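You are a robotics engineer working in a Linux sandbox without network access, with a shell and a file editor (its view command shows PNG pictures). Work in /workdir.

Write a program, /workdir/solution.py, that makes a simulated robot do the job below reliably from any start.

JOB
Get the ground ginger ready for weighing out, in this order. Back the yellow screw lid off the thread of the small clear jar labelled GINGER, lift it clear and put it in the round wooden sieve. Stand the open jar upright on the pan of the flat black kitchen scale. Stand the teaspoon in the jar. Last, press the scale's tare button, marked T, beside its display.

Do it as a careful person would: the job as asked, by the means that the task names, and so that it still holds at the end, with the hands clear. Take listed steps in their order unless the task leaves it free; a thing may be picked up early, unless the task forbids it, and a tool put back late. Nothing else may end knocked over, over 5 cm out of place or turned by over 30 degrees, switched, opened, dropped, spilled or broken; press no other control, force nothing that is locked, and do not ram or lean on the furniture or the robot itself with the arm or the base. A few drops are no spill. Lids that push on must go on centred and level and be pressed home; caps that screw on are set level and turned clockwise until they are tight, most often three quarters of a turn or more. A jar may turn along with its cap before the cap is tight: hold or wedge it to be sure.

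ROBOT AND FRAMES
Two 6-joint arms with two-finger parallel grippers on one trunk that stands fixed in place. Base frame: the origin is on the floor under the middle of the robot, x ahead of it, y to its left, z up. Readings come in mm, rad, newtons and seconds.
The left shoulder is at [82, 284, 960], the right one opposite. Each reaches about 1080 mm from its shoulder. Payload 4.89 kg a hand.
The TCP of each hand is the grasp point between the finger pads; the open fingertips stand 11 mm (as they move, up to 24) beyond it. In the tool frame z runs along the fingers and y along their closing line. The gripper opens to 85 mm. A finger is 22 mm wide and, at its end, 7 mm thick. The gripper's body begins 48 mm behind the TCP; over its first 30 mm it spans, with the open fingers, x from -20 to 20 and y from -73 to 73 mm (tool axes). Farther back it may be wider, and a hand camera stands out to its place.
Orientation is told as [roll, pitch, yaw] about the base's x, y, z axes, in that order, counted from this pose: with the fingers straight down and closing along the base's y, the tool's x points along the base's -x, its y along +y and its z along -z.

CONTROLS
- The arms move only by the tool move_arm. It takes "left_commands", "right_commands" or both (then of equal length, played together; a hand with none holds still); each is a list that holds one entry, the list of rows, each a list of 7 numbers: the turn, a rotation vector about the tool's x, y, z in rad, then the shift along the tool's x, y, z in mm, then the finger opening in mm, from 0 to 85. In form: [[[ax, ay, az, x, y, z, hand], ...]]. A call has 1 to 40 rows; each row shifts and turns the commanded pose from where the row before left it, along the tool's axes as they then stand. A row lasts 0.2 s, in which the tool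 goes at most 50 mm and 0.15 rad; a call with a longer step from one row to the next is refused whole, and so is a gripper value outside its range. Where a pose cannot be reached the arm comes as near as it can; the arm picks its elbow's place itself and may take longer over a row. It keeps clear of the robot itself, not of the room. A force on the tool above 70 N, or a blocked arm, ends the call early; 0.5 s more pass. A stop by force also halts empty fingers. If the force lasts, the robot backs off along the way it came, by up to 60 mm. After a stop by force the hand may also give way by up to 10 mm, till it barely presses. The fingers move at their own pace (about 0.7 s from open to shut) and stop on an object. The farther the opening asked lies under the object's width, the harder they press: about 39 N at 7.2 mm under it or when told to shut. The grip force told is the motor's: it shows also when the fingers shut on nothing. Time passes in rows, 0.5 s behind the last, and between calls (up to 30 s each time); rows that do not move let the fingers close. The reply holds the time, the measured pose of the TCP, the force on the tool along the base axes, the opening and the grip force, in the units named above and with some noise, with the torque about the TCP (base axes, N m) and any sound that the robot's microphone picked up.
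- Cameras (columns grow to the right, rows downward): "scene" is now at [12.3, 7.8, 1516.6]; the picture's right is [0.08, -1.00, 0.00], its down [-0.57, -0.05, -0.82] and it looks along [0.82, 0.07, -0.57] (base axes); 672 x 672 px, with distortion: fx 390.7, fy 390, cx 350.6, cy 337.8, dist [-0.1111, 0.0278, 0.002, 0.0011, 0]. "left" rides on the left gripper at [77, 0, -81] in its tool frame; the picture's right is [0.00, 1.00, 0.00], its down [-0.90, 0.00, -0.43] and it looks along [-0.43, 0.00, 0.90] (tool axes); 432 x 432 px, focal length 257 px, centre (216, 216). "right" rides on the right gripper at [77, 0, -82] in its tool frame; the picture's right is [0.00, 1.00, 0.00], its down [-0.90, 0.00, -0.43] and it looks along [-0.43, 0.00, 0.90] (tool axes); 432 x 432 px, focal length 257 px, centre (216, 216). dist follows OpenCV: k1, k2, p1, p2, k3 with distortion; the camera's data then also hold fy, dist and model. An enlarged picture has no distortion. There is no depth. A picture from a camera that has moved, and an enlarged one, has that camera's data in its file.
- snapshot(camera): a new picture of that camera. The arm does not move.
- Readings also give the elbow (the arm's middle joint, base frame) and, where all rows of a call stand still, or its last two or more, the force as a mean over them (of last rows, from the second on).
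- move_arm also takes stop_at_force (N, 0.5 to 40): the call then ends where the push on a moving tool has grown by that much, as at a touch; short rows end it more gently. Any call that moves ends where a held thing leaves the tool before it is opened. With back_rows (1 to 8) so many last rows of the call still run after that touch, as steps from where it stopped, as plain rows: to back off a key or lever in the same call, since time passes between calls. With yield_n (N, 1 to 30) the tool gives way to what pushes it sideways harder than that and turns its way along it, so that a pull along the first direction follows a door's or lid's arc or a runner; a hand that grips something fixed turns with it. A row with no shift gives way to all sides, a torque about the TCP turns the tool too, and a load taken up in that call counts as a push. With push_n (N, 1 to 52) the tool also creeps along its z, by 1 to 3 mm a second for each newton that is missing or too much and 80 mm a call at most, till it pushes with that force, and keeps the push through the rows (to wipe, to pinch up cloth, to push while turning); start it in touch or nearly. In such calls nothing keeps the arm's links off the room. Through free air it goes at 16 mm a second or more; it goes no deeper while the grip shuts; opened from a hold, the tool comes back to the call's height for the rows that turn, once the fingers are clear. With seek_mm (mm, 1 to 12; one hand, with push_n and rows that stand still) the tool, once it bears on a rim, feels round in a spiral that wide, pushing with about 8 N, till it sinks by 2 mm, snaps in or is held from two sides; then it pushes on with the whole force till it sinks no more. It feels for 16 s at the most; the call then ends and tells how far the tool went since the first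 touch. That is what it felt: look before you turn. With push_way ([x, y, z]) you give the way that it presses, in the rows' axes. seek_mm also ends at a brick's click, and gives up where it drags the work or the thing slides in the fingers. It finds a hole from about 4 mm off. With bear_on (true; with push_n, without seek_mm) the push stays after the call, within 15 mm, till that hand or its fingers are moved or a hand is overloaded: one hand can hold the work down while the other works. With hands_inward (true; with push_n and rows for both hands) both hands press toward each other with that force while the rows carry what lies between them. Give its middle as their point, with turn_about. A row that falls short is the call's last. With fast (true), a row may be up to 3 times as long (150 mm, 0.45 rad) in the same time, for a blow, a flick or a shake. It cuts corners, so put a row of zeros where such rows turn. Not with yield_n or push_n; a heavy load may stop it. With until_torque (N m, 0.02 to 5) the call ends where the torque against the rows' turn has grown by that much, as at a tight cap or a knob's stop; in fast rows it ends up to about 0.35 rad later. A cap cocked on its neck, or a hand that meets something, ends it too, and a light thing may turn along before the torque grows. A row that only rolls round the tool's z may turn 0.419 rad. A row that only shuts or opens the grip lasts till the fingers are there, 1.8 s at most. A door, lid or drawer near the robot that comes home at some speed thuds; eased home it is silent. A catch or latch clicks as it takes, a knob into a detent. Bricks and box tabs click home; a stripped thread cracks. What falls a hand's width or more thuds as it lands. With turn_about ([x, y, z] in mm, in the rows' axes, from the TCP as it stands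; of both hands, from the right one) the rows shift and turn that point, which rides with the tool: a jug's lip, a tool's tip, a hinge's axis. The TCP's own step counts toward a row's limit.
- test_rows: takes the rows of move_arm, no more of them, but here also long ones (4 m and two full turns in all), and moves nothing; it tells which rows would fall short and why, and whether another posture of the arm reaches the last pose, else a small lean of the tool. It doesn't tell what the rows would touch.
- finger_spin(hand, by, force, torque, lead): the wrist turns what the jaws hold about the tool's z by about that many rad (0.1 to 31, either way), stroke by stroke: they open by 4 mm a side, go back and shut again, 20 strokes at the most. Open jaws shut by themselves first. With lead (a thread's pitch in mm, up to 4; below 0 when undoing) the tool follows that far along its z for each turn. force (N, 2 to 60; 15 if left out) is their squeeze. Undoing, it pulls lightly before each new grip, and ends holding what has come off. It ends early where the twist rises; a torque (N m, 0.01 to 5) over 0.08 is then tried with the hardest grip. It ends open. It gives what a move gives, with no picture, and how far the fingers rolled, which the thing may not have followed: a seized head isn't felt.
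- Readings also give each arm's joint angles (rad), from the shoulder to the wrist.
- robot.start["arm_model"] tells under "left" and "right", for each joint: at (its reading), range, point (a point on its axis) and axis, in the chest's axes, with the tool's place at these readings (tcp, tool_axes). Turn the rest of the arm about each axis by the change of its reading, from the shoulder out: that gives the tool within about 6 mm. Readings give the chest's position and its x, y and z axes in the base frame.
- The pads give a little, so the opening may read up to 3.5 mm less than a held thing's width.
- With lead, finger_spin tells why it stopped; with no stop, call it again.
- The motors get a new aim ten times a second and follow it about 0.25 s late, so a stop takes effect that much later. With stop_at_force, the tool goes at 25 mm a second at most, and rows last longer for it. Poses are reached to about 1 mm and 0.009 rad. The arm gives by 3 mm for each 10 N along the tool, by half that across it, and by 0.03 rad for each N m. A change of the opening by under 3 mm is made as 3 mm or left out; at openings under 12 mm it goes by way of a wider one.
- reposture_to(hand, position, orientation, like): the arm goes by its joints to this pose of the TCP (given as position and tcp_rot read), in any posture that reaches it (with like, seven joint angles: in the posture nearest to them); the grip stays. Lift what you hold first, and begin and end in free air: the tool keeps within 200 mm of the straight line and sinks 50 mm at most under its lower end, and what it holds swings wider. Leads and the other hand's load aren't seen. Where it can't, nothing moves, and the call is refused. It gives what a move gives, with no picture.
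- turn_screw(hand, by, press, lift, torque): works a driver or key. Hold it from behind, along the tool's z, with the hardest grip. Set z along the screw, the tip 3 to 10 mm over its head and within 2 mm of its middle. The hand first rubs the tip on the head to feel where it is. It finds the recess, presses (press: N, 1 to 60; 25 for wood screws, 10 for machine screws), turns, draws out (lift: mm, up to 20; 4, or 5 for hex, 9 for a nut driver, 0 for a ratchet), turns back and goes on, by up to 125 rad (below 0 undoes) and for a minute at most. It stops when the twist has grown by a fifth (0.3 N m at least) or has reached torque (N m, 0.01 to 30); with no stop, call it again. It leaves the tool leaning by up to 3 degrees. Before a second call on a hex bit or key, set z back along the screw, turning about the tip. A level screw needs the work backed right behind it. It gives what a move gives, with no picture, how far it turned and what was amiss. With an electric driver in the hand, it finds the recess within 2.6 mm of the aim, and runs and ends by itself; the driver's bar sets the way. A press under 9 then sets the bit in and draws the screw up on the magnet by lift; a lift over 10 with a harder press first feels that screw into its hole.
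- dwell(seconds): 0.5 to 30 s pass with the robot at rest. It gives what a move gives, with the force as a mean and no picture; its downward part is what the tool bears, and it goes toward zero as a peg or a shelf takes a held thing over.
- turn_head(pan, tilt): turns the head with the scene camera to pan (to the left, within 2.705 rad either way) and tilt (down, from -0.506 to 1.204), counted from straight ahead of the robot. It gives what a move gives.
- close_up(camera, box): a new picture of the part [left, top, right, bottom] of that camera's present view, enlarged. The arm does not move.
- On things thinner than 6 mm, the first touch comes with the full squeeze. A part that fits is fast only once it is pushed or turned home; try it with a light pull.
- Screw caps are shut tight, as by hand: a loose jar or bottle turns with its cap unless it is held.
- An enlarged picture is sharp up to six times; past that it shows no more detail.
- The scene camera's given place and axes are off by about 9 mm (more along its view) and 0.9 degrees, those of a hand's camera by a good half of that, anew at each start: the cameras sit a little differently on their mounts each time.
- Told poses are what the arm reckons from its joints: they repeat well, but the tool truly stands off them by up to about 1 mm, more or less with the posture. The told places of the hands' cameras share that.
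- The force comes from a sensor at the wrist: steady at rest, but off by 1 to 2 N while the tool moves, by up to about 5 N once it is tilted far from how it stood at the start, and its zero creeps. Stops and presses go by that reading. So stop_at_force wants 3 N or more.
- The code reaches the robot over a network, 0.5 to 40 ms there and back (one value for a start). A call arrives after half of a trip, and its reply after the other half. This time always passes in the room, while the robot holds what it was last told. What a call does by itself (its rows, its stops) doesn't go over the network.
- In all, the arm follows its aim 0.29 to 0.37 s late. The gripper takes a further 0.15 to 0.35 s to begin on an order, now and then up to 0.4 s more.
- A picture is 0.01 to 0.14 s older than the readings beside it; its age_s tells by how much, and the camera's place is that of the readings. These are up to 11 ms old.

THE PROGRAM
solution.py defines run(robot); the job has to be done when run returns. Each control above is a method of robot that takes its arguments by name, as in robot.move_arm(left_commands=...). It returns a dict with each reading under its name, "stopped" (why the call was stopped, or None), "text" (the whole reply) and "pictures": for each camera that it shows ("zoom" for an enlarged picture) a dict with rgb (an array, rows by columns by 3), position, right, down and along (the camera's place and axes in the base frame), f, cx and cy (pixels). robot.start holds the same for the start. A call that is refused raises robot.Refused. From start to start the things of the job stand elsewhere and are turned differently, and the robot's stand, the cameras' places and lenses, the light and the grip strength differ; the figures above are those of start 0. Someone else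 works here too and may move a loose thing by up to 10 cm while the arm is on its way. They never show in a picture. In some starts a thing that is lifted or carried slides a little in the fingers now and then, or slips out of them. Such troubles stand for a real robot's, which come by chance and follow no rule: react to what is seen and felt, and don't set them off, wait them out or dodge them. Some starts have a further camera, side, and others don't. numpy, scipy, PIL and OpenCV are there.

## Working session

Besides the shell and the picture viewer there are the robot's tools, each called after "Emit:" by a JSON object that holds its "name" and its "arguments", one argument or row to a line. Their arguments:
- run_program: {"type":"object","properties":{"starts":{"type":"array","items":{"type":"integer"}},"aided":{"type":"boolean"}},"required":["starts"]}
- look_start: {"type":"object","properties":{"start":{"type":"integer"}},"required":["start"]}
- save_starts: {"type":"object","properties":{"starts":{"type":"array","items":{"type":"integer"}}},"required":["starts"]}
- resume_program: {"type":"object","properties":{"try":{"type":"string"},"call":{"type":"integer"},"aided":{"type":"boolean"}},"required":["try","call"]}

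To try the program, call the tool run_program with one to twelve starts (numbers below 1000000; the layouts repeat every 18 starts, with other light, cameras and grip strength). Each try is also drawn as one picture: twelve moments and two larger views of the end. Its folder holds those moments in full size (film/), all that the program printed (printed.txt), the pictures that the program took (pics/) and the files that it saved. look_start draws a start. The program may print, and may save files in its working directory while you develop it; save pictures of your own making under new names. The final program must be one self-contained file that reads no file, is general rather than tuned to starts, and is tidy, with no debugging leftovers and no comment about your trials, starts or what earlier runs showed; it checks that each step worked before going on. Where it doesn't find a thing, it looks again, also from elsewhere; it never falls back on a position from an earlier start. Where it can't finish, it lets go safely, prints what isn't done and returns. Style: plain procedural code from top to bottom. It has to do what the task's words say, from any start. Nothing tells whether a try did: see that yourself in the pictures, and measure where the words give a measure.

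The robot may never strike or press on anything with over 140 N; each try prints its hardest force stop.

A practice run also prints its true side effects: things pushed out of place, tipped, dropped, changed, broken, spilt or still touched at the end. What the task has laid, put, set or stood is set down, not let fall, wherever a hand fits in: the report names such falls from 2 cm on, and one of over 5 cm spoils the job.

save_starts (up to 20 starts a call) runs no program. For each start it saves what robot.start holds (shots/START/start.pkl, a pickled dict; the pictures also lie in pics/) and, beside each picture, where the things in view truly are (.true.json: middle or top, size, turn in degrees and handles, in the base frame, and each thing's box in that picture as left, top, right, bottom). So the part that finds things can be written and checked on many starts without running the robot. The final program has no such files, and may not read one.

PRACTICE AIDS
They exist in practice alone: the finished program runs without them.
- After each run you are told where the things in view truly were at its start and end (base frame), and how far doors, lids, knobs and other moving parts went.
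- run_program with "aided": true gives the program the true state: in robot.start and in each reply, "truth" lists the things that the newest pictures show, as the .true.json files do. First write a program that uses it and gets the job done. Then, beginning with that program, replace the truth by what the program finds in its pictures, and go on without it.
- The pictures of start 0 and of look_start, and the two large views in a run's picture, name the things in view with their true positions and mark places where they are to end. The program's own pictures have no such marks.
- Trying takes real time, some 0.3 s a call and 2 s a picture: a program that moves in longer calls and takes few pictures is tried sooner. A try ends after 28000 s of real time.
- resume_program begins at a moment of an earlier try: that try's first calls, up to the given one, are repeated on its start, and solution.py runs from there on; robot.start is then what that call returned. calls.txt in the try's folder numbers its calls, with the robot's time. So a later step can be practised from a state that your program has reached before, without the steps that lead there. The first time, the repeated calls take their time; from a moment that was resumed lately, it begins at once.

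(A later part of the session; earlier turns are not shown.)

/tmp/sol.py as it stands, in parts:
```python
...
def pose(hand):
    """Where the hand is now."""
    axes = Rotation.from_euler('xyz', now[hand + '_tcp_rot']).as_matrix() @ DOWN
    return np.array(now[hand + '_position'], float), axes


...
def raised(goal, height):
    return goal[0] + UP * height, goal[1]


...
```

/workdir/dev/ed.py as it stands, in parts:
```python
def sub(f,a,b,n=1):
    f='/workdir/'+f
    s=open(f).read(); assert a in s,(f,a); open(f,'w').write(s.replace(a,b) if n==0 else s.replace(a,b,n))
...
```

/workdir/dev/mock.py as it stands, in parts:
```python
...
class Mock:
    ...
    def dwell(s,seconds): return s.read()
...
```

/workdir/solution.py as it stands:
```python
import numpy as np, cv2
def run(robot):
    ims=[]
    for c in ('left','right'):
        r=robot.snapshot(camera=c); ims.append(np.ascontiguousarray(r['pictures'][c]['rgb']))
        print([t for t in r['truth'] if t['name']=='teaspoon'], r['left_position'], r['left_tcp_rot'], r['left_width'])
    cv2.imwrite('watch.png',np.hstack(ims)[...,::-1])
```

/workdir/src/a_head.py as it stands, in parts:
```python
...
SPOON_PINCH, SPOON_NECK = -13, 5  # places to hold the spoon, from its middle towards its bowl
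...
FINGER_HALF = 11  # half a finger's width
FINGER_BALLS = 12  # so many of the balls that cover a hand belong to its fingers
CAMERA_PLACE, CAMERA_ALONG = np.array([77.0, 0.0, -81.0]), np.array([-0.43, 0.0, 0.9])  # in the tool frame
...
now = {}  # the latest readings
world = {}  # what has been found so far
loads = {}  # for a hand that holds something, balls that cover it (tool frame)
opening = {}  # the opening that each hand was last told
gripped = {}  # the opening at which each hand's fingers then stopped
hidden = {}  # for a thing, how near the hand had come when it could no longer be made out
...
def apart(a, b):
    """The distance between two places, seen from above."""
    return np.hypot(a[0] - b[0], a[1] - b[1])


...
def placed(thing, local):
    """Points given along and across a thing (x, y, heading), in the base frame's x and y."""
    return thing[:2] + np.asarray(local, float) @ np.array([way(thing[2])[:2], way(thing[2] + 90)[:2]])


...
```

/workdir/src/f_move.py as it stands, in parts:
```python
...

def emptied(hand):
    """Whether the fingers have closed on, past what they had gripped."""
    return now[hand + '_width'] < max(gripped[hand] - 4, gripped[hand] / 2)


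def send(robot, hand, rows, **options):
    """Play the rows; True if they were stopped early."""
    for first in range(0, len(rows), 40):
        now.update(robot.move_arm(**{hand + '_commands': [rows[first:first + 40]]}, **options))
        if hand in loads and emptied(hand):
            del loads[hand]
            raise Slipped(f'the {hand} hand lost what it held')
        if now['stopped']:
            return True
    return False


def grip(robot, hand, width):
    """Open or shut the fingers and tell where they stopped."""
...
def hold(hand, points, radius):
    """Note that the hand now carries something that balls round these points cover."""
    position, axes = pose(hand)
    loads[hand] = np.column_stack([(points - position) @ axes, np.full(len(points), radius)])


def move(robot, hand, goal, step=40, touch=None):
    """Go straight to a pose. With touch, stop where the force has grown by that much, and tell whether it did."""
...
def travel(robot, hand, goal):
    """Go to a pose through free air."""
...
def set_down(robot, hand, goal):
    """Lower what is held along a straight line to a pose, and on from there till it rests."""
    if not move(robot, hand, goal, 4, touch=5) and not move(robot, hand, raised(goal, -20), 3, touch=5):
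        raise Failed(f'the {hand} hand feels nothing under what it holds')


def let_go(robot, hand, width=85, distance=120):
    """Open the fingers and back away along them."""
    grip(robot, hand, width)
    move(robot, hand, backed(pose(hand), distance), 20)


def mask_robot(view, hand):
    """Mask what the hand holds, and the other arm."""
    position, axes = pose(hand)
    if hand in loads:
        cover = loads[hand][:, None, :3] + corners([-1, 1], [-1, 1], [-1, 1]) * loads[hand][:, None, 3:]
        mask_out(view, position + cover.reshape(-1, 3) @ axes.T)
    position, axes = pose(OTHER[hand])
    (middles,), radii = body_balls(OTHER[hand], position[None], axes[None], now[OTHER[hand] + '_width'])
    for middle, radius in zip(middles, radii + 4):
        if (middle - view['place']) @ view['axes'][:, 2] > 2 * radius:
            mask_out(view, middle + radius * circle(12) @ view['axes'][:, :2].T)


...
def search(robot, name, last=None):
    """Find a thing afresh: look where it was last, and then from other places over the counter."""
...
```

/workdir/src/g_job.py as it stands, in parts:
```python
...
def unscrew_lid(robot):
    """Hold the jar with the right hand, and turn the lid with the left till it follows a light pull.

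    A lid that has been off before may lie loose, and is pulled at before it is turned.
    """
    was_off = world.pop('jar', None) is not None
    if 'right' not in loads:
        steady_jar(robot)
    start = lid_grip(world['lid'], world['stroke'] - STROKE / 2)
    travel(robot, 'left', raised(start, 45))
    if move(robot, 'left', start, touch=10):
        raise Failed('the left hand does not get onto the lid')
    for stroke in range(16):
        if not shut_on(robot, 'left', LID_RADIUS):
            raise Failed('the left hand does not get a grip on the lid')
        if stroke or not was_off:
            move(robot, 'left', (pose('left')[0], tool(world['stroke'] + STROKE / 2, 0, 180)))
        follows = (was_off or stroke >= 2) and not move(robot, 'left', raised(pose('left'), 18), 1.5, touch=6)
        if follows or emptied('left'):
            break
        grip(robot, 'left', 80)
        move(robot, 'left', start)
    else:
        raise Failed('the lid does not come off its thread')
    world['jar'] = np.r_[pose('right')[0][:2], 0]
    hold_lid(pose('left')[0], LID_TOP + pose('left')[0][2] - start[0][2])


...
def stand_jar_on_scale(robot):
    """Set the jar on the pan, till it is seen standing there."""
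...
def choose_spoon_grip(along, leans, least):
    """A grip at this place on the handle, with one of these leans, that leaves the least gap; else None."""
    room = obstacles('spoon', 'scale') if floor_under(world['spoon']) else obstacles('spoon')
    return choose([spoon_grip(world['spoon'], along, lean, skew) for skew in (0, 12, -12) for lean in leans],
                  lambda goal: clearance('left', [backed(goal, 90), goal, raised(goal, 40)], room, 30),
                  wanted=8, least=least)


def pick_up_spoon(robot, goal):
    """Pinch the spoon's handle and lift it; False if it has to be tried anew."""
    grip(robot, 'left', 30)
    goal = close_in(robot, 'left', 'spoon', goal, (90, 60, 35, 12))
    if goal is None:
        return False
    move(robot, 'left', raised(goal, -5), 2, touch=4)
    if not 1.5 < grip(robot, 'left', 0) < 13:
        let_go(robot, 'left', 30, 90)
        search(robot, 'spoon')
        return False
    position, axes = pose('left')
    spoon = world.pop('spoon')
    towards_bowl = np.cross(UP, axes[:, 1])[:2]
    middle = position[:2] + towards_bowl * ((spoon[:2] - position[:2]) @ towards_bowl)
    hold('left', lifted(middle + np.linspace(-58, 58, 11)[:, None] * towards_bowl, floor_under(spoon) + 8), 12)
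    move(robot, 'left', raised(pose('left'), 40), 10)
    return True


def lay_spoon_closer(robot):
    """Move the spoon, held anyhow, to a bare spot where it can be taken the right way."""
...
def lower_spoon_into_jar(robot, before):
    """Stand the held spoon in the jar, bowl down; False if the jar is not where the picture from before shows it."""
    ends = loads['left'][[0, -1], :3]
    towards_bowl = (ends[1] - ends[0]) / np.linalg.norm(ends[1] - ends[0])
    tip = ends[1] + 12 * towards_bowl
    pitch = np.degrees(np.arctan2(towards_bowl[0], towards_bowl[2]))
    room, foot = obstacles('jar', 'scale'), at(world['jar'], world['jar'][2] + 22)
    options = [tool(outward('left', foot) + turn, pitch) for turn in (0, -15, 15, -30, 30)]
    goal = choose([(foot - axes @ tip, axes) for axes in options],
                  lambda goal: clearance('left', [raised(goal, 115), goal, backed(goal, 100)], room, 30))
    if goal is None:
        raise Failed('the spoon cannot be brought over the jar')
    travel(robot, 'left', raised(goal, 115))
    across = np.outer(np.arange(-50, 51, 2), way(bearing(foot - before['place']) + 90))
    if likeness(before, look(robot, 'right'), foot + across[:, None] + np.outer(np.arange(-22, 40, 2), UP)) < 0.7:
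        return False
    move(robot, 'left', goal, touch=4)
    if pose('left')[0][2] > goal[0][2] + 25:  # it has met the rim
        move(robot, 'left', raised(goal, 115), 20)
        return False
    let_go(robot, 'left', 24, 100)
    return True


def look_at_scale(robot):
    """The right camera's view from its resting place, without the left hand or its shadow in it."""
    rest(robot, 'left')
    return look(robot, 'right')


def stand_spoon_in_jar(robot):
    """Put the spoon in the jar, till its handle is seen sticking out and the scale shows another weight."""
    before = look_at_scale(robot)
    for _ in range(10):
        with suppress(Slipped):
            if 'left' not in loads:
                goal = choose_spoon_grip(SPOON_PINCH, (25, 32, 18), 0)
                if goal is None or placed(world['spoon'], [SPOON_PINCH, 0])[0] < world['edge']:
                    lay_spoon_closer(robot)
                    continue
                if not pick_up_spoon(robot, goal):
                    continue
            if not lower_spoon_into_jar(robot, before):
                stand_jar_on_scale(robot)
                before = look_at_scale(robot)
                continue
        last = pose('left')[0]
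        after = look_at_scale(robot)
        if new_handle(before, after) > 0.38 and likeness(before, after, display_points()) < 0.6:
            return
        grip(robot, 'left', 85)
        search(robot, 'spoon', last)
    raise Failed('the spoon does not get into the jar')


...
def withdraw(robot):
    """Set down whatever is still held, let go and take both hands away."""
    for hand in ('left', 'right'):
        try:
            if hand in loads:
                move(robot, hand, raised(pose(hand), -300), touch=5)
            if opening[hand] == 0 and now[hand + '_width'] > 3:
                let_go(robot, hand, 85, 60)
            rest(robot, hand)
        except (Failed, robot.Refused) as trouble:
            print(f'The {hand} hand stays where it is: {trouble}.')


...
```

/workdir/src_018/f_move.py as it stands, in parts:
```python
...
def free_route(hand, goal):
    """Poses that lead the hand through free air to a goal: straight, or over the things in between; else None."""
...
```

```bash
cd /workdir && cat src/b_view.py; cat dev/debug.py; cat dev/resume.py; cat dev/build.sh; ls runs/029_start1020; tail -40 runs/029_start1020/debug.txt
```

```text
# ---------------------------------------------------------------- pictures

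def ramp(value, low, high):
    """0 at low, 1 at high, and level beyond them."""
    return np.clip((value - low) / (high - low), 0, 1).astype(np.float32)


def corrected(view, fix):
    """The camera's place and axes, given how it sits on its mount."""
    return view['place'] + view['axes'] @ fix[:3], view['axes'] @ cv2.Rodrigues(fix[3:])[0]


def project(view, points):
    """The pixels that show these points."""
    place, axes = corrected(view, camera_fix[view['hand']])
    seen = (points - place) @ axes
    return seen[..., :2] / np.maximum(seen[..., 2:], 1e-3) * view['f'] + view['centre']


def on_plane(view, pixels, z, fix):
    """The points on a level plane that these pixels show."""
    place, axes = corrected(view, fix)
    rays = np.column_stack([(pixels - view['centre']) / view['f'], np.ones(len(pixels))]) @ axes.T
    return place + rays * (z - place[2]) / rays[:, 2:]


def sample(view, image, points):
    """The image's values at a two-dimensional array of points, and which of them are in sight."""
    pixels = np.clip(project(view, points), -9, 9999).astype(np.float32)
    values = cv2.remap(image, pixels, None, cv2.INTER_LINEAR, borderMode=cv2.BORDER_REPLICATE)
    return values, cv2.remap(view['mask'], pixels, None, cv2.INTER_NEAREST) > 0


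def mask_out(view, points):
    """Count what lies behind the hull of these points as out of sight."""
    pixels = np.clip(project(view, points), -9999, 9999).astype(np.int32)
    cv2.fillConvexPoly(view['mask'], cv2.convexHull(pixels), 0)


def log_colours(view):
    return np.log(cv2.GaussianBlur(view['rgb'].astype(np.float32), (0, 0), 0.8) + 5)


def add_colours(view):
    """Give a view maps, from 0 to 1, of the things' colours. They count from the colour of the counter's wood."""
    red, green, blue = cv2.split(log_colours(view))
    colours = np.dstack([green - red, green - blue, green])
    values, ok = sample(view, colours, lifted(cells(6)[16:100], 0))
    values = values[ok]
    wood = world.setdefault(view['hand'] + ' wood', np.median(values, axis=0))
    for radius in (0.12, 0.08, 0.06, 0.06):
        alike = np.linalg.norm((values - wood) * [1, 0.5, 0.1], axis=1) < radius
        if alike.sum() > 50:
            wood = np.median(values[alike], axis=0)
    green, warm, light = cv2.split(colours - wood)
    sheen = np.clip(light - 0.1, 0, 0.45)
    glare = ramp(view['rgb'][..., 0], 230.0, 248.0) * ramp(view['rgb'][..., 1], 180.0, 205.0) * ramp(warm, -0.3, -0.2)
    yellow = np.maximum(ramp(warm + sheen, 0.25, 0.55), glare) * ramp(light + warm, 0, 0.3)
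    view['light'] = light
    view['yellow'] = yellow * ramp(green, -0.3, -0.2) * ramp(green, 0.35, 0.2)
    view['ginger'] = ramp(warm, 0.1, 0.3) * ramp(green, -0.25, -0.15) * ramp(green, 0.35, 0.2)
    view['beech'] = ramp(warm - green, 0.04, 0.22) * ramp(warm, 0.6, 0.4) * ramp(green, -0.25, -0.17)
    view['black'] = ramp(green - warm, 0.05, 0.3)
    view['blue'] = ramp(green - warm, 0.5, 0.7) * ramp(green, 0.2, 0.3)
    view['steel'] = ramp(green, 0.01, 0.11)
    view['shine'] = view['steel'] * np.maximum(ramp(light, -0.5, -0.2), ramp(warm, -0.17, -0.1))
    view['clutter'] = ramp(cv2.GaussianBlur(np.hypot(green, warm / 2), (0, 0), 1.0), 0.03, 0.07)


def make_view(hand, picture, position, axes, width):
    """A picture with its camera and its colour maps, and with the hand's own body and fingers masked."""
    rgb = np.ascontiguousarray(picture['rgb'])
    view = dict(hand=hand, rgb=rgb, mask=np.ones(rgb.shape[:2], np.uint8), f=picture['f'],
                place=np.array(picture['position'], float), centre=np.array([picture['cx'], picture['cy']]) - 0.5,
                axes=np.column_stack([picture['right'], picture['down'], picture['along']]))
    tip, half = fingertip(width) + 3, width / 2
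    mask_out(view, position + corners([-20, 20], [-60, 60], [-80, -51]) @ axes.T)
    for side in (-1, 1):
        pad = corners([-14, 14], [side * (half - 3), side * (half + 12)], [tip - 42, tip])
        link = np.vstack([corners([-16, 16], [side * (half - 2), side * (half + 24)], [tip - 42]),
                          corners([-20, 20], [side * 15, side * 80], [-78])])
        mask_out(view, position + pad @ axes.T)
        mask_out(view, position + link @ axes.T)
    add_colours(view)
    return view


def summit(three):
    """Where a parabola through three values has its top, counted from the middle one."""
    return (three[0] - three[2]) / (2 * (three[0] + three[2] - 2 * three[1]) - 1e-9)


def match_grain(first, second, flats, points):
    """Pixel pairs that show the same bit of the counter's grain in two views."""
    patch, reach = 14, 12
    wide = patch + reach
    (grain_a, ok_a), (grain_b, ok_b) = flats
    pairs = []
    for r, c in np.argwhere((ok_a & ok_b)[::20, ::20]) * 20:
        fit = cv2.matchTemplate(grain_b[r - wide:r + wide + 1, c - wide:c + wide + 1],
                                grain_a[r - patch:r + patch + 1, c - patch:c + patch + 1], cv2.TM_CCOEFF_NORMED)
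        i, j = np.unravel_index(fit.argmax(), fit.shape)
        if fit[i, j] > 0.7 and 0 < min(i, j) and max(i, j) < 2 * reach:
            down, across = i + summit(fit[i - 1:i + 2, j]) - reach, j + summit(fit[i, j - 1:j + 2]) - reach
            step = down * (points[1, 0] - points[0, 0]) + across * (points[0, 1] - points[0, 0])
            pairs.append((points[r, c], points[r, c] + step))
    pairs = np.reshape(pairs, (-1, 2, 3))
    return first, project(first, pairs[:, 0]), second, project(second, pairs[:, 1])


def calibrate(views):
    """Find how the cameras sit on the hands, and the counter's height, by making the views of its grain agree."""
    points = lifted(cells(1.5), 0)
    flats = []
    for view in views:
        grey, ok = sample(view, view['rgb'].mean(axis=2, dtype=np.float32), points)
        rays = points - view['place']
        ok &= np.linalg.norm(rays, axis=2) < -2 * rays[..., 2]
        ok = ndimage.minimum_filter(ok, 41)
        ok[:27] = ok[-27:] = ok[:, :27] = ok[:, -27:] = False
        flats.append((cv2.GaussianBlur(grey, (0, 0), 1.2) - cv2.GaussianBlur(grey, (0, 0), 5), ok))
    matches = [match_grain(views[i], views[j], (flats[i], flats[j]), points)
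               for i in range(len(views)) for j in range(i)]
    if sum(len(match[1]) for match in matches) < 100:
        raise Failed('the counter is not seen well enough to set up the cameras')
    spread = np.array([3, 3, 5, 0.006, 0.006, 0.006])

    def gaps(x):
        fix, z = dict(left=x[:6] * spread, right=x[6:12] * spread), world['counter'] + x[12]
        return np.vstack([on_plane(a, pixels_a, z, fix[a['hand']]) - on_plane(b, pixels_b, z, fix[b['hand']])
                          for a, pixels_a, b, pixels_b in matches])[:, :2]

    x = np.zeros(13)
    for tolerance in (10, 5, 2.5, 1.5, 1, 1):
        weight = 1 / (1 + (np.linalg.norm(gaps(x), axis=1, keepdims=True) / tolerance) ** 2)
        x = least_squares(lambda x: np.r_[(gaps(x) * weight).ravel() / 3, x[:12]], x, max_nfev=3).x
    camera_fix.update(left=x[:6] * spread, right=x[6:12] * spread)
    world['counter'] += x[12]




# ===== development wrapper (not part of the final program)
import pickle as _pk, traceback as _tb, sys as _sys, copy as _copy
np.set_printoptions(precision=1, suppress=True, linewidth=200)
_LOG, _VIEWS, _N = [], [], [0]
def _log(*a):
    _LOG.append('%3d %6.1f ' % (_N[0], now.get('t', 0)) + ' '.join(str(x) for x in a))
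def _where():
    f, names = _sys._getframe(2), []
    while f and f.f_code.co_name not in ('run', '_run'):
        if f.f_code.co_name[0] not in '_<': names.append(f.f_code.co_name)
        f = f.f_back
    return '<'.join(names[:3])
class _Proxy:
    def __init__(s, robot): s._r = robot; s.start = robot.start; s.Refused = robot.Refused
    def __getattr__(s, name):
        def _call(**kw):
            r = getattr(s._r, name)(**kw); _N[0] += 1
            if name != 'snapshot':
                h = 'left' if 'left_commands' in kw or kw.get('hand') == 'left' else 'right'
                heard = [l for l in r['text'].split('\n') if 'heard' in l]
                _log(h[0].upper(), _where(), np.array(r[h + '_position']), 'F', np.array(r[h + '_force']), 'w', r[h + '_width'], (r['stopped'] or '')[:110], *heard)
            return r
        return _call
_TRUE = dict(lid='screw lid of the ginger jar', jar='ginger jar', sieve='drum sieve', scale='kitchen scale', spoon='teaspoon')
def _wrap_finder(name, fn):
    def _f(views, near=None):
        x = fn(views, near)
        t = [t for t in now.get('truth', []) if t['name'] == _TRUE[name]]
        err = '' if not t else 'true %s tilt %s' % (t[0]['centre'], t[0].get('tilt')) + ('' if x is None else ' err %.1f' % apart(x, t[0]['centre']))
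        _log('   find', name, views[0]['hand'], x, ' '.join('%.2f' % v for v in world['score']), err)
        return x
    return _f
for _k in list(FINDERS):
    FINDERS[_k] = globals()['find_' + _k] = _wrap_finder(_k, FINDERS[_k])
_like = likeness
def likeness(*a):
    x = _like(*a); _log('   likeness %.2f' % x); return x
_nh = new_handle
def new_handle(*a):
    x = _nh(*a); _log('   handle %.2f' % x); return x
_ww = shows_zero
def shows_zero(*a):
    x = _ww(*a); _log('   zero %s' % x); return x
_look = look
def look(robot, hand):
    v = _look(robot, hand)
    _VIEWS.append(dict(n=_N[0], hand=hand, pic={k: x for k, x in now['pictures'][hand].items() if k != 'rgb'}, pose=pose(hand), now={k: x for k, x in now.items() if k.endswith(('_position', '_tcp_rot', '_width'))}, width=now[hand + '_width'],
                       where=_where(), truth=now.get('truth'), loads=_copy.deepcopy(loads), world={k: _copy.deepcopy(x) for k, x in world.items() if k not in ('clutter', 'bare')}))
    return v
_choose = choose
def choose(options, gap, *a, **kw):
    gaps = []
    def _g(o):
        gaps.append(gap(o)); return gaps[-1]
    x = _choose(options, _g, *a, **kw)
    if len(gaps) > 1 or not gaps or gaps[0] < 20: _log('   choose', _where(), 'none' if x is None else '', 'n', len(gaps), 'last %.0f max %.0f' % (gaps[-1], max(gaps)) if gaps else '')
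    return x
_run = run
RESUME = None
#RESUME#
def _resume(robot):
    d = _pk.load(open('/workdir/runs/%s/views.pkl' % RESUME[0], 'rb')) if len(RESUME) < 4 else RESUME[3]
    e = [v for v in d['views'] if v['n'] <= RESUME[1]][-1]
    world.update(clutter=d['world']['clutter'], bare=d['world']['bare'], edge=d['world'].get('edge', 570)); world.update(e['world']); world['counter'] = d['world']['counter']
    camera_fix.update(d['fix']); loads.update(e['loads'])
    for h in opening: opening[h] = 0 if h in loads else round(now[h + '_width']); gripped[h] = now[h + '_width']
def run(robot):
    if RESUME:
        globals()['survey'] = _resume
        for k in RESUME[2]: globals()[k] = lambda robot: None
    try:
        _run(_Proxy(robot))
    except Exception:
        print(_tb.format_exc()[-1500:])
    open('debug.txt', 'w').write('\n'.join(_LOG) + '\n')
    _pk.dump(dict(views=_VIEWS, fix=camera_fix, world=world), open('views.pkl', 'wb'))
import sys,pickle,base64,zlib,subprocess,numpy as np
run,call,*skip=sys.argv[1:]
subprocess.run('dev/build.sh')
d=pickle.load(open(f'runs/{run}/views.pkl','rb')); e=[v for v in d['views'] if v['n']<=int(call)][-1]
d=dict(views=[{k:e[k] for k in('n','world','loads')}],fix=d['fix'],world=d['world'])
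blob=base64.b64encode(zlib.compress(pickle.dumps(d)))
s=open('solution.py').read().replace('#RESUME#',f"import base64, zlib\nRESUME = ({run!r}, {call}, {skip!r}, _pk.loads(zlib.decompress(base64.b64decode({blob!r}))))")
open('solution.py','w').write(s)
#!/bin/bash
cd /workdir
if [ "$1" = final ]; then cat src/*.py | grep -v "world\['score'\]" > solution.py; else cat src/*.py dev/debug.py > solution.py; fi
python -c "import ast;ast.parse(open('solution.py').read())" && wc -l solution.py
calls.txt
debug.txt
film
film.png
pics
printed.txt
solution.py
views.pkl
152  260.9    choose free_route<travel<look_down_at  n 11 last 13 max 14
153  260.9 L send<move<travel [ 715.  -114.7 1115.9] F [-1.7 -1.3  1.2] w 85.2 
154  264.6    find spoon left None 0.42 -0.08 true [90.0, 448.0, 8.0] tilt 176
155  264.6 L send<move<travel [ 610.9  136.7 1131.5] F [-0.8 -0.9  0.5] w 85.2 
156  268.2    find spoon left None 0.45 0.01 true [90.0, 448.0, 8.0] tilt 176
157  268.2 L send<move<travel [ 826.   277.9 1132. ] F [-2.1 -0.5  0.5] w 85.2 
158  271.8    find spoon left None 0.37 0.09 true [90.0, 448.0, 8.0] tilt 176
159  271.8 L send<move<travel [ 770.3  -59.4 1131.5] F [-0.9 -1.   0.6] w 85.2 
160  276.3    find spoon left None 0.43 0.25 true [90.0, 448.0, 8.0] tilt 176
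161  276.3 L send<move<travel [ 597.8  356.9 1132.7] F [-1.9 -0.8  0.6] w 85.2 
162  280.9    find spoon left None 0.43 0.01 true [90.0, 448.0, 8.0] tilt 176
163  280.9 L send<move<travel [ 873.2   55.6 1117. ] F [-2.1 -1.2 -0.8] w 85.2 
164  286.1    find spoon left None 0.37 0.10 true [90.0, 448.0, 8.0] tilt 176
165  286.1 L send<move<travel [ 567.1 -104.5 1131.4] F [-1.  -1.8  0.9] w 85.2 
166  291.5    find spoon left None 0.40 0.07 true [90.0, 448.0, 8.0] tilt 176
167  291.5 L send<move<travel [ 508.8  138.5 1131.4] F [-1.  -1.6 -0.1] w 85.2 
168  295.1    find spoon left [584.5 400.7 263.3] 0.81 0.73 true [90.0, 448.0, 8.0] tilt 176 err 496.8
168  295.1    choose choose_spoon_grip<stand_spoon_in_jar  n 1 last 18 max 18
169  295.1 L send<grip<pick_up_spoon [ 509.   138.7 1131.2] F [-1.  -1.3  0.5] w 29.6 
170  298.0 L send<move<travel [ 584.2  395.7 1013.7] F [-1.2 -1.  -0.1] w 29.6 
171  305.1    find spoon left [590.8 372.7 266.2] 0.51 0.43 true [90.0, 448.0, 8.0] tilt 176 err 506.4
172  305.1 L send<move<close_in [ 584.4  395.7 1013.7] F [-0.8 -0.7  0.1] w 29.6 
173  307.1 L send<move<travel [ 556.8  415.3 1132.8] F [-0.9 -2.1  1. ] w 29.6 
174  309.8    find spoon left None 0.44 0.01 true [90.0, 448.0, 8.0] tilt 176
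175  309.8 L send<move<travel [ 619.   174.5 1131.3] F [ 0.3 -1.8  1.2] w 29.6 
176  313.7    find spoon left None 0.41 0.07 true [90.0, 448.0, 8.0] tilt 176
177  313.7 L send<move<travel [ 823.5  318.2 1133.3] F [-0.2 -2.   1.1] w 29.6 
178  317.7    find spoon left None 0.39 0.11 true [90.0, 448.0, 8.0] tilt 176
179  317.7 L send<move<travel [ 783.1  -23.5 1131.9] F [ 0.7 -1.   1.1] w 29.6 
180  321.9    find spoon left None 0.50 0.17 true [90.0, 448.0, 8.0] tilt 176
181  321.9 L send<move<travel [ 592.3  396.6 1134. ] F [ 0.1 -2.5  1.3] w 29.6 
182  327.2    find spoon left None 0.44 0.01 true [90.0, 448.0, 8.0] tilt 176
183  327.2 L send<move<travel [ 884.3  164.1 1117. ] F [ 0.3 -3.1  1.6] w 29.6 
184  332.7    find spoon left None 0.47 0.26 true [90.0, 448.0, 8.0] tilt 176
185  332.7 L send<move<travel [ 589.   -70.5 1132.6] F [-0.5 -2.8  1.2] w 29.6 
186  338.3    find spoon left None 0.65 -0.00 true [90.0, 448.0, 8.0] tilt 176
187  338.3 L send<move<travel [ 521.6  176.5 1132.6] F [ 0.5 -3.   0.6] w 29.6 
188  341.9    find spoon left None 0.65 0.30 true [90.0, 448.0, 8.0] tilt 176
188  341.9    choose free_route<travel<rest  n 11 last 13 max 13
189  341.9 L send<move<travel [ 560.4  379.7 1199.9] F [-1.2 -2.3  0.2] w 29.6 
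```

```bash
cd /workdir && grep -n "" runs/029_start1020/debug.txt | sed -n '/pick_up_spoon/,$p' | head -120 | cut -c1-200
```

```text
108:100  179.1 L send<grip<pick_up_spoon [ 560.5  380.3 1199.1] F [-1.2 -1.6  0.3] w 30.0 
109:100  181.0    choose free_route<travel<close_in  n 11 last 13 max 13
110:101  181.0 L send<move<travel [ 661.5  145.7 1006.7] F [-1.7 -0.8  1. ] w 30.0 
111:102  183.5    find spoon left [721.6 163.2  16.1] 0.91 0.85 true [721.0, 163.0, 907.0] tilt 0 err 0.7
112:103  183.5 L send<move<close_in [674.9 150.8 979. ] F [-1.3 -1.2  1.2] w 30.0 
113:104  186.2    find spoon left [721.4 162.8  16.5] 0.93 0.88 true [721.0, 163.0, 907.0] tilt 0 err 0.4
114:105  186.2 L send<move<close_in [684.5 152.5 957.4] F [-1.  -1.9  1.8] w 30.0 
115:106  188.5    find spoon left [721.3 163.1  16. ] 0.94 0.92 true [721.0, 163.0, 907.0] tilt 0 err 0.3
116:107  188.5 L send<move<close_in [694.7 155.4 935.1] F [-1.  -1.1  0.8] w 30.0 
117:108  190.7    find spoon left [721.9 162.7  17. ] 0.93 0.90 true [721.0, 163.0, 907.0] tilt 0 err 1.0
118:109  190.7 L send<move<pick_up_spoon [698.7 155.6 925.2] F [-1.  -1.9  2.1] w 30.0 stopped in row 8 (left hand): the force on the tool changed by as much as was asked; the commanded pose now li
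119:110  193.6 L send<grip<pick_up_spoon [698.5 155.5 925.9] F [-0.5 -1.5  2.3] w 7.2 
120:111  195.1 L send<move<pick_up_spoon [698.3 155.6 965.2] F [-0.7 -0.6 -0.3] w 0.0 stopped in row 4 (left hand): the held thing left the tool; the commanded pose is now the measured one
121:111  196.8    choose free_route<travel<rest  n 11 last 13 max 13
122:112  196.8 L send<move<travel [ 559.7  379.5 1199.1] F [-0.9 -1.7  0.4] w 0.0 
123:113  199.4    handle 0.05
124:114  199.4 L send<grip<stand_spoon_in_jar [ 559.9  379.6 1198.9] F [-0.6 -0.9  0.4] w 85.2 
125:114  201.3    choose free_route<look_down_at<search  n 11 last 13 max 13
126:114  201.3    choose free_route<travel<look_down_at  n 11 last 13 max 13
127:115  201.3 L send<move<travel [ 670.4  140.8 1134.5] F [-1.5  0.   0.6] w 85.2 
128:116  203.6    find spoon left [714.9 158.7  16.5] 0.86 0.77 true [715.0, 159.0, 907.0] tilt 0 err 0.3
129:117  203.6 L send<grip<pick_up_spoon [ 670.2  140.5 1134.4] F [-1.1 -0.4  0.5] w 29.6 
130:118  206.0 L send<move<travel [ 656.5  141.  1006.5] F [-0.9 -1.6  2. ] w 29.6 
131:119  207.4    find spoon left [714.5 159.   16.2] 0.92 0.88 true [715.0, 159.0, 907.0] tilt 0 err 0.5
132:120  207.4 L send<move<close_in [668.2 146.3 979.1] F [-1.  -0.7  1. ] w 29.6 
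133:121  210.0    find spoon left [716.6 159.1  16.3] 0.90 0.86 true [715.0, 159.0, 907.0] tilt 0 err 1.6
134:122  210.0 L send<move<close_in [680.1 148.2 956.6] F [-1.2 -0.7  1.3] w 29.6 
135:123  212.3    find spoon left [715.9 159.1  16.4] 0.94 0.91 true [715.0, 159.0, 907.0] tilt 0 err 0.9
136:124  212.3 L send<move<close_in [689.2 150.9 936.4] F [-0.9 -1.4  0.8] w 29.6 
137:125  214.7    find spoon left [713.7 159.1  16.2] 0.94 0.91 true [715.0, 159.0, 907.0] tilt 0 err 1.3
138:126  214.7 L send<move<pick_up_spoon [690.8 152.1 925.3] F [-2.2 -1.8  1.5] w 29.6 stopped in row 9 (left hand): the force on the tool changed by as much as was asked; the commanded pose now li
139:127  217.7 L send<grip<pick_up_spoon [690.7 152.3 925.8] F [-2.1 -1.1  2.5] w 7.6 
140:128  219.1 L send<move<pick_up_spoon [690.2 151.8 965.4] F [-1.2 -1.1 -0.3] w 7.6 
141:128  220.6    choose free_route<travel<lower_spoon_into_jar  n 2 last 29 max 29
142:129  220.6 L send<move<travel [ 690.6  152.1 1048.3] F [-0.7 -1.3  0.4] w 7.6 
143:130  221.9 L send<move<travel [ 745.9   32.9 1097.6] F [-0.2 -2.9  2.1] w 0.0 stopped in row 10 (left hand): the held thing left the tool; the commanded pose is now the measured one heard: thud
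144:130  224.7    choose free_route<travel<rest  n 11 last 13 max 13
145:131  224.7 L send<move<travel [ 559.7  380.1 1199.2] F [-0.9 -1.5  1. ] w 0.0 
146:132  227.7    handle 0.11
147:133  227.7 L send<grip<stand_spoon_in_jar [ 560.1  379.8 1198.8] F [-1.5 -1.5  0.9] w 85.2 
148:133  229.4    choose free_route<look_down_at<search  n 11 last 13 max 14
149:133  229.4    choose free_route<travel<look_down_at  n 11 last 13 max 14
150:134  229.4 L send<move<travel [ 714.8   21.  1133.5] F [-1.8 -1.1  0.7] w 85.2 
151:135  232.3    find spoon left [744.8  42.5  49.3] 0.82 0.68 true [746.0, 45.0, 907.0] tilt 13 err 2.8
152:135  232.3    choose choose_spoon_grip<stand_spoon_in_jar  n 1 last 15 max 15
153:136  232.3 L send<grip<pick_up_spoon [ 714.8   21.4 1133.3] F [-1.3 -0.4  0.6] w 30.0 
154:137  234.3 L send<move<travel [ 704.7   -4.1 1007.7] F [-0.7  0.   0.2] w 30.0 
155:138  235.8    find spoon left [746.1  45.3  49. ] 0.88 0.79 true [746.0, 45.0, 907.0] tilt 13 err 0.4
156:139  235.8 L send<move<close_in [714.7   9.2 978.7] F [-2.1 -0.7  0.3] w 30.0 
157:140  238.3    find spoon left [744.7  43.7  49.3] 0.92 0.87 true [746.0, 45.0, 907.0] tilt 13 err 1.9
158:141  238.3 L send<move<close_in [720.2  15.  956.6] F [-1.4 -0.1 -0.2] w 30.0 
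159:142  240.6    find spoon left [745.3  45.4  48.8] 0.94 0.89 true [746.0, 45.0, 907.0] tilt 13 err 0.8
160:143  240.6 L send<move<close_in [726.8  24.  936.4] F [-1.2 -0.3  0.2] w 30.0 
161:144  242.7    find spoon left [746.   45.3  48.6] 0.90 0.84 true [746.0, 45.0, 907.0] tilt 13 err 0.3
162:145  242.7 L send<move<pick_up_spoon [730.1  26.5 925.3] F [-1.8  0.2  1.3] w 30.0 stopped in row 8 (left hand): the force on the tool changed by as much as was asked; the commanded pose now li
163:146  245.6 L send<grip<pick_up_spoon [730.2  26.3 925.9] F [-1.9 -0.1  2.3] w 7.6 
164:147  247.5 L send<move<pick_up_spoon [730.   26.6 965.2] F [-1.6 -0.2 -0.9] w 7.6 
165:147  249.0    choose free_route<travel<lower_spoon_into_jar  n 2 last 25 max 25
166:148  249.0 L send<move<travel [ 729.9   26.6 1049.1] F [-1.6  0.2 -0.8] w 7.2 
167:149  250.3 L send<move<travel [ 803.6  -91.  1149.6] F [ 0.9 -4.2  2.1] w 3.2 
168:149  254.3    choose free_route<travel<rest  n 11 last 13 max 13
169:150  254.3 L send<move<travel [ 558.4  379.  1197.2] F [-1.3 -1.5  0.8] w 3.2 
170:151  259.1    handle 0.07
171:152  259.1 L send<grip<stand_spoon_in_jar [ 558.5  379.2 1197.2] F [-1.2 -1.5  1.1] w 85.2  heard: thud, thud
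172:152  260.9    choose free_route<look_down_at<search  n 11 last 13 max 14
173:152  260.9    choose free_route<travel<look_down_at  n 11 last 13 max 14
174:153  260.9 L send<move<travel [ 715.  -114.7 1115.9] F [-1.7 -1.3  1.2] w 85.2 
175:154  264.6    find spoon left None 0.42 -0.08 true [90.0, 448.0, 8.0] tilt 176
176:155  264.6 L send<move<travel [ 610.9  136.7 1131.5] F [-0.8 -0.9  0.5] w 85.2 
177:156  268.2    find spoon left None 0.45 0.01 true [90.0, 448.0, 8.0] tilt 176
178:157  268.2 L send<move<travel [ 826.   277.9 1132. ] F [-2.1 -0.5  0.5] w 85.2 
179:158  271.8    find spoon left None 0.37 0.09 true [90.0, 448.0, 8.0] tilt 176
180:159  271.8 L send<move<travel [ 770.3  -59.4 1131.5] F [-0.9 -1.   0.6] w 85.2 
181:160  276.3    find spoon left None 0.43 0.25 true [90.0, 448.0, 8.0] tilt 176
182:161  276.3 L send<move<travel [ 597.8  356.9 1132.7] F [-1.9 -0.8  0.6] w 85.2 
183:162  280.9    find spoon left None 0.43 0.01 true [90.0, 448.0, 8.0] tilt 176
184:163  280.9 L send<move<travel [ 873.2   55.6 1117. ] F [-2.1 -1.2 -0.8] w 85.2 
185:164  286.1    find spoon left None 0.37 0.10 true [90.0, 448.0, 8.0] tilt 176
186:165  286.1 L send<move<travel [ 567.1 -104.5 1131.4] F [-1.  -1.8  0.9] w 85.2 
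187:166  291.5    find spoon left None 0.40 0.07 true [90.0, 448.0, 8.0] tilt 176
188:167  291.5 L send<move<travel [ 508.8  138.5 1131.4] F [-1.  -1.6 -0.1] w 85.2 
189:168  295.1    find spoon left [584.5 400.7 263.3] 0.81 0.73 true [90.0, 448.0, 8.0] tilt 176 err 496.8
190:168  295.1    choose choose_spoon_grip<stand_spoon_in_jar  n 1 last 18 max 18
191:169  295.1 L send<grip<pick_up_spoon [ 509.   138.7 1131.2] F [-1.  -1.3  0.5] w 29.6 
192:170  298.0 L send<move<travel [ 584.2  395.7 1013.7] F [-1.2 -1.  -0.1] w 29.6 
193:171  305.1    find spoon left [590.8 372.7 266.2] 0.51 0.43 true [90.0, 448.0, 8.0] tilt 176 err 506.4
194:172  305.1 L send<move<close_in [ 584.4  395.7 1013.7] F [-0.8 -0.7  0.1] w 29.6 
195:173  307.1 L send<move<travel [ 556.8  415.3 1132.8] F [-0.9 -2.1  1. ] w 29.6 
196:174  309.8    find spoon left None 0.44 0.01 true [90.0, 448.0, 8.0] tilt 176
197:175  309.8 L send<move<travel [ 619.   174.5 1131.3] F [ 0.3 -1.8  1.2] w 29.6 
198:176  313.7    find spoon left None 0.41 0.07 true [90.0, 448.0, 8.0] tilt 176
199:177  313.7 L send<move<travel [ 823.5  318.2 1133.3] F [-0.2 -2.   1.1] w 29.6 
200:178  317.7    find spoon left None 0.39 0.11 true [90.0, 448.0, 8.0] tilt 176
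201:179  317.7 L send<move<travel [ 783.1  -23.5 1131.9] F [ 0.7 -1.   1.1] w 29.6 
202:180  321.9    find spoon left None 0.50 0.17 true [90.0, 448.0, 8.0] tilt 176
203:181  321.9 L send<move<travel [ 592.3  396.6 1134. ] F [ 0.1 -2.5  1.3] w 29.6 
204:182  327.2    find spoon left None 0.44 0.01 true [90.0, 448.0, 8.0] tilt 176
205:183  327.2 L send<move<travel [ 884.3  164.1 1117. ] F [ 0.3 -3.1  1.6] w 29.6 
206:184  332.7    find spoon left None 0.47 0.26 true [90.0, 448.0, 8.0] tilt 176
207:185  332.7 L send<move<travel [ 589.   -70.5 1132.6] F [-0.5 -2.8  1.2] w 29.6 
208:186  338.3    find spoon left None 0.65 -0.00 true [90.0, 448.0, 8.0] tilt 176
209:187  338.3 L send<move<travel [ 521.6  176.5 1132.6] F [ 0.5 -3.   0.6] w 29.6 
210:188  341.9    find spoon left None 0.65 0.30 true [90.0, 448.0, 8.0] tilt 176
211:188  341.9    choose free_route<travel<rest  n 11 last 13 max 13
212:189  341.9 L send<move<travel [ 560.4  379.7 1199.9] F [-1.2 -2.3  0.2] w 29.6 
```

View /workdir/runs/029_start1020/film.png

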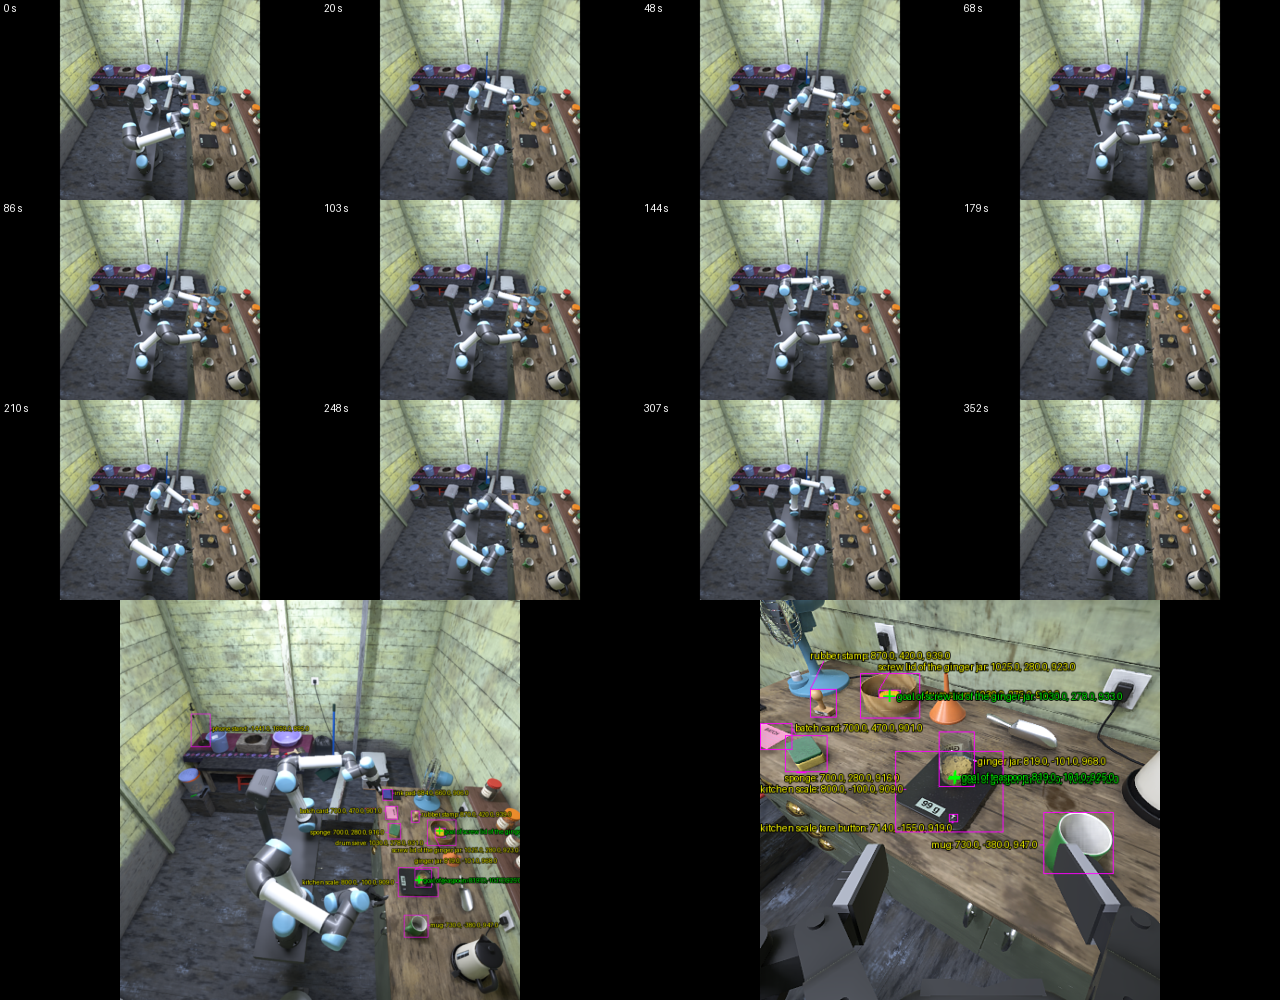

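```bash
cd /workdir && cat dev/ed.py && cp -r src dev/src_before_putback && python - <<'EOF'
import sys; sys.path.insert(0,'dev')
from ed import sub
sub('src/a_head.py', """opening = {}  # the opening""", """taken = {}  # the pose in which each hand last took hold of something
opening = {}  # the opening""")
sub('src/a_head.py', """gripped = {}  # the opening at which each hand's fingers then stopped""", """gripped = {}  # the opening at which each hand's fingers last came to a stop""")
sub('src/a_head.py', """FINGER_BALLS = 12 ""","""NOTHING = 1.5  # shut fingers that are closer than this are empty
FINGER_BALLS = 12 """)
sub('src/f_move.py', '''def emptied(hand):
    """Whether the fingers have closed on, past what they had gripped."""
    return now[hand + '_width'] < max(gripped[hand] - 4, gripped[hand] / 2)
''', '''def emptied(robot, hand):
    """Whether the fingers have lost what they had gripped. What has only shifted between them is still held."""
    if now[hand + '_width'] < max(gripped[hand] - 3, NOTHING):
        now.update(robot.dwell(seconds=1), stopped=now['stopped'])  # they may still be closing
        gripped[hand] = now[hand + '_width']
    return gripped[hand] < NOTHING or 'left the tool' in str(now['stopped'])
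''')
sub('src/f_move.py', "if hand in loads and emptied(hand):", "if hand in loads and emptied(robot, hand):")
sub('src/f_move.py', """    position, axes = pose(hand)
    loads[hand] = np.column_stack""", """    position, axes = taken[hand] = pose(hand)
    loads[hand] = np.column_stack""")
sub('src/f_move.py', '''def mask_robot(view, hand):''', '''def put_back(robot, hand, width):
    """Set what is held down where it was taken from or, with no free way back, where it is, and let go."""
    above = raised(taken[hand], 70)
    if apart(pose(hand)[0], above[0]) > 10 and free_route(hand, above):
        travel(robot, hand, above)
    set_down(robot, hand, raised(pose(hand), world['counter'] - pose(hand)[0][2]))
    let_go(robot, hand, width, 90)


def mask_robot(view, hand):''')
sub('src/g_job.py', "if follows or emptied('left'):", "if follows or emptied(robot, 'left'):")
sub('src/g_job.py', "if not 1.5 < grip(robot, 'left', 0) < 13:", "if not NOTHING < grip(robot, 'left', 0) < 13:")
sub('src/g_job.py', '''"""Stand the held spoon in the jar, bowl down; False if the jar is not where the picture from before shows it."""''',
 '''"""Stand the held spoon in the jar, bowl down; False if it meets the rim, or the jar has moved since a picture."""''')
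sub('src/g_job.py', """+ 25:  # it has met the rim
        move(robot, 'left', raised(goal, 115), 20)""", """+ 25:
        move(robot, 'left', raised(goal, 115), 20)""")
sub('src/g_job.py', """            if 'left' not in loads:
                goal = choose_spoon_grip(SPOON_PINCH, (25, 32, 18), 0)
                if goal is None or placed(world['spoon'], [SPOON_PINCH, 0])[0] < world['edge']:
                    lay_spoon_closer(robot)
                    continue
                if not pick_up_spoon(robot, goal):
                    continue
            if not lower_spoon_into_jar(robot, before):
                stand_jar_on_scale(robot)
                before = look_at_scale(robot)
                continue
        last = pose('left')[0]
""", """            goal = choose_spoon_grip(SPOON_PINCH, (25, 32, 18), 0)
            if goal is None or placed(world['spoon'], [SPOON_PINCH, 0])[0] < world['edge']:
                lay_spoon_closer(robot)
                continue
            if not pick_up_spoon(robot, goal):
                continue
            if not lower_spoon_into_jar(robot, before):
                put_back(robot, 'left', 30)
                grip(robot, 'left', 85)
                search(robot, 'spoon', goal[0])
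                stand_jar_on_scale(robot)
                before = look_at_scale(robot)
                continue
        grip(robot, 'left', 24)
        last = pose('left')[0]
""")
sub('src/g_job.py', """                move(robot, hand, raised(pose(hand), -300), touch=5)
            if opening[hand] == 0 and now[hand + '_width'] > 3:
""", """                put_back(robot, hand, 85 if gripped[hand] > 30 else 30)
            elif opening[hand] == 0 and now[hand + '_width'] > NOTHING:
""")
EOF
dev/build.sh && cat dev/inject.py dev/build_inject.py; grep -n "loads\[\|loads.update" dev/*.py | head
```

```text
def sub(f,a,b,n=1):
    f='/workdir/'+f
    s=open(f).read(); assert a in s,(f,a); open(f,'w').write(s.replace(a,b) if n==0 else s.replace(a,b,n))
def between(f,a,b,new):
    f='/workdir/'+f
    s=open(f).read(); i=s.index(a); j=s.index(b,i) if b else len(s); open(f,'w').write(s[:i]+new+s[j:])
1478 solution.py

# ===== fault injection for development
import os as _os
_PLAN = {
 100: ('drop', 'lay_lid_in_sieve', 0, 1.0), 101: ('drop', 'lower_lid_into_sieve', 0, 0.45), 102: ('drop', 'lower_lid_into_sieve', 0, 0.25),
 103: ('drop', 'lower_spoon_into_jar', -1, 0.7), 104: ('drop', 'carry_jar_to_pan', 1, 0.6), 105: ('drop', 'lower_spoon_into_jar', -1, 0.88),
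 110: ('drop', 'lay_lid_in_sieve', 0, 1.0), 111: ('drop', 'lower_lid_into_sieve', 0, 0.1), 112: ('drop', 'lay_lid_in_sieve', 0, 0.5), 113: ('drop', 'lower_lid_into_sieve', 0, 0.15),
 106: ('belief', 'lid', (60, -60)), 107: ('belief', 'sieve', (-60, 70)), 108: ('belief', 'scale', (50, -70)), 109: ('drop', 'lower_lid_into_sieve', 0, 0.65),
}
def _stack():
    f, n = _sys._getframe(1), []
    while f: n.append(f.f_code.co_name); f = f.f_back
    return n
_KEY = None
def _key(robot):
    j = [t for t in robot.start['truth'] if t['name'] == 'ginger jar'][0]['centre']
    return _JARS.get((round(j[0]), round(j[1])))
_JARS = #JARS#
_seen = [0]
def _inject(s, **kw):
    h = 'left' if 'left_commands' in kw else 'right'; rows = kw[h + '_commands'][0]; plan = _KEY
    if plan and plan[0] == 'drop' and h in loads and _seen[0] < 99 and plan[1] in _stack():
        far = np.linalg.norm(np.sum(np.array(rows)[:, 3:6], axis=0)) > 100 and len(rows) > 3
        if _seen[0] == plan[2] or plan[2] < 0 and far and abs(np.sum(np.array(rows)[:, :3])) > 0.2:
            _seen[0] = 99; n = max(1, round(len(rows) * plan[3]))
            s._r.move_arm(**{h + '_commands': [rows[:n]]})
            s._r.move_arm(**{h + '_commands': [[[0] * 6 + [min(85, now[h + '_width'] + 14)]]]})
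            if h == 'left': r = s._r.move_arm(**{h + '_commands': [[[0] * 6 + [0]]]})
            else: r = dict(s._r.dwell(seconds=0.5), right_width=60)
            _log('INJECTED drop', np.array(r[h + '_position']))
            return dict(r, stopped='the held thing left the tool')
        _seen[0] += 1
    return s._r.move_arm(**kw)
_old_init = _Proxy.__init__
class _Faulty:
    def __init__(s, robot): s._r = robot; s.start = robot.start; s.Refused = robot.Refused
    def move_arm(s, **kw): return _inject(s, **kw)
    def __getattr__(s, n): return getattr(s._r, n)
_survey, _run2 = survey, run
def survey(robot):
    _survey(robot)
    if _KEY and _KEY[0] == 'belief': world[_KEY[1]][:2] += _KEY[2]
def run(robot):
    global _KEY
    _KEY = _PLAN.get(_key(robot)); print('inject', _KEY)
    _run2(_Faulty(robot))
import pickle,glob,json,sys,subprocess
J={}
for s in map(int,sys.argv[1:]):
    T=json.load(open(glob.glob(f'/workdir/shots/{s%18}/pics/*scene.true.json')[0]))
    T=T if isinstance(T,list) else T.get('things',T)
    j=[t for t in T if t['name']=='ginger jar'][0]['centre']; J[(round(j[0]),round(j[1]))]=s
print(J)
subprocess.run('/workdir/dev/build.sh')
open('/workdir/solution.py','a').write(open('/workdir/dev/inject.py').read().replace('#JARS#',repr(J)))
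dev/debug.py:67:    camera_fix.update(d['fix']); loads.update(e['loads'])
dev/final_a.py:720:            del loads[hand]
dev/final_a.py:745:    loads[hand] = np.column_stack([(points - position) @ axes, np.full(len(points), radius)])
dev/final_a.py:791:        cover = loads[hand][:, None, :3] + corners([-1, 1], [-1, 1], [-1, 1]) * loads[hand][:, None, 3:]
dev/final_a.py:1089:        lid = loads['left'][:, :3] @ axes.T
dev/final_a.py:1261:    ends = loads['left'][[0, -1], :3]
dev/lib.py:25:    world.clear(); world.update(e['world']); world['counter']=d['world']['counter']; camera_fix.update(d['fix']); loads.clear(); loads.update(e['loads'])
```

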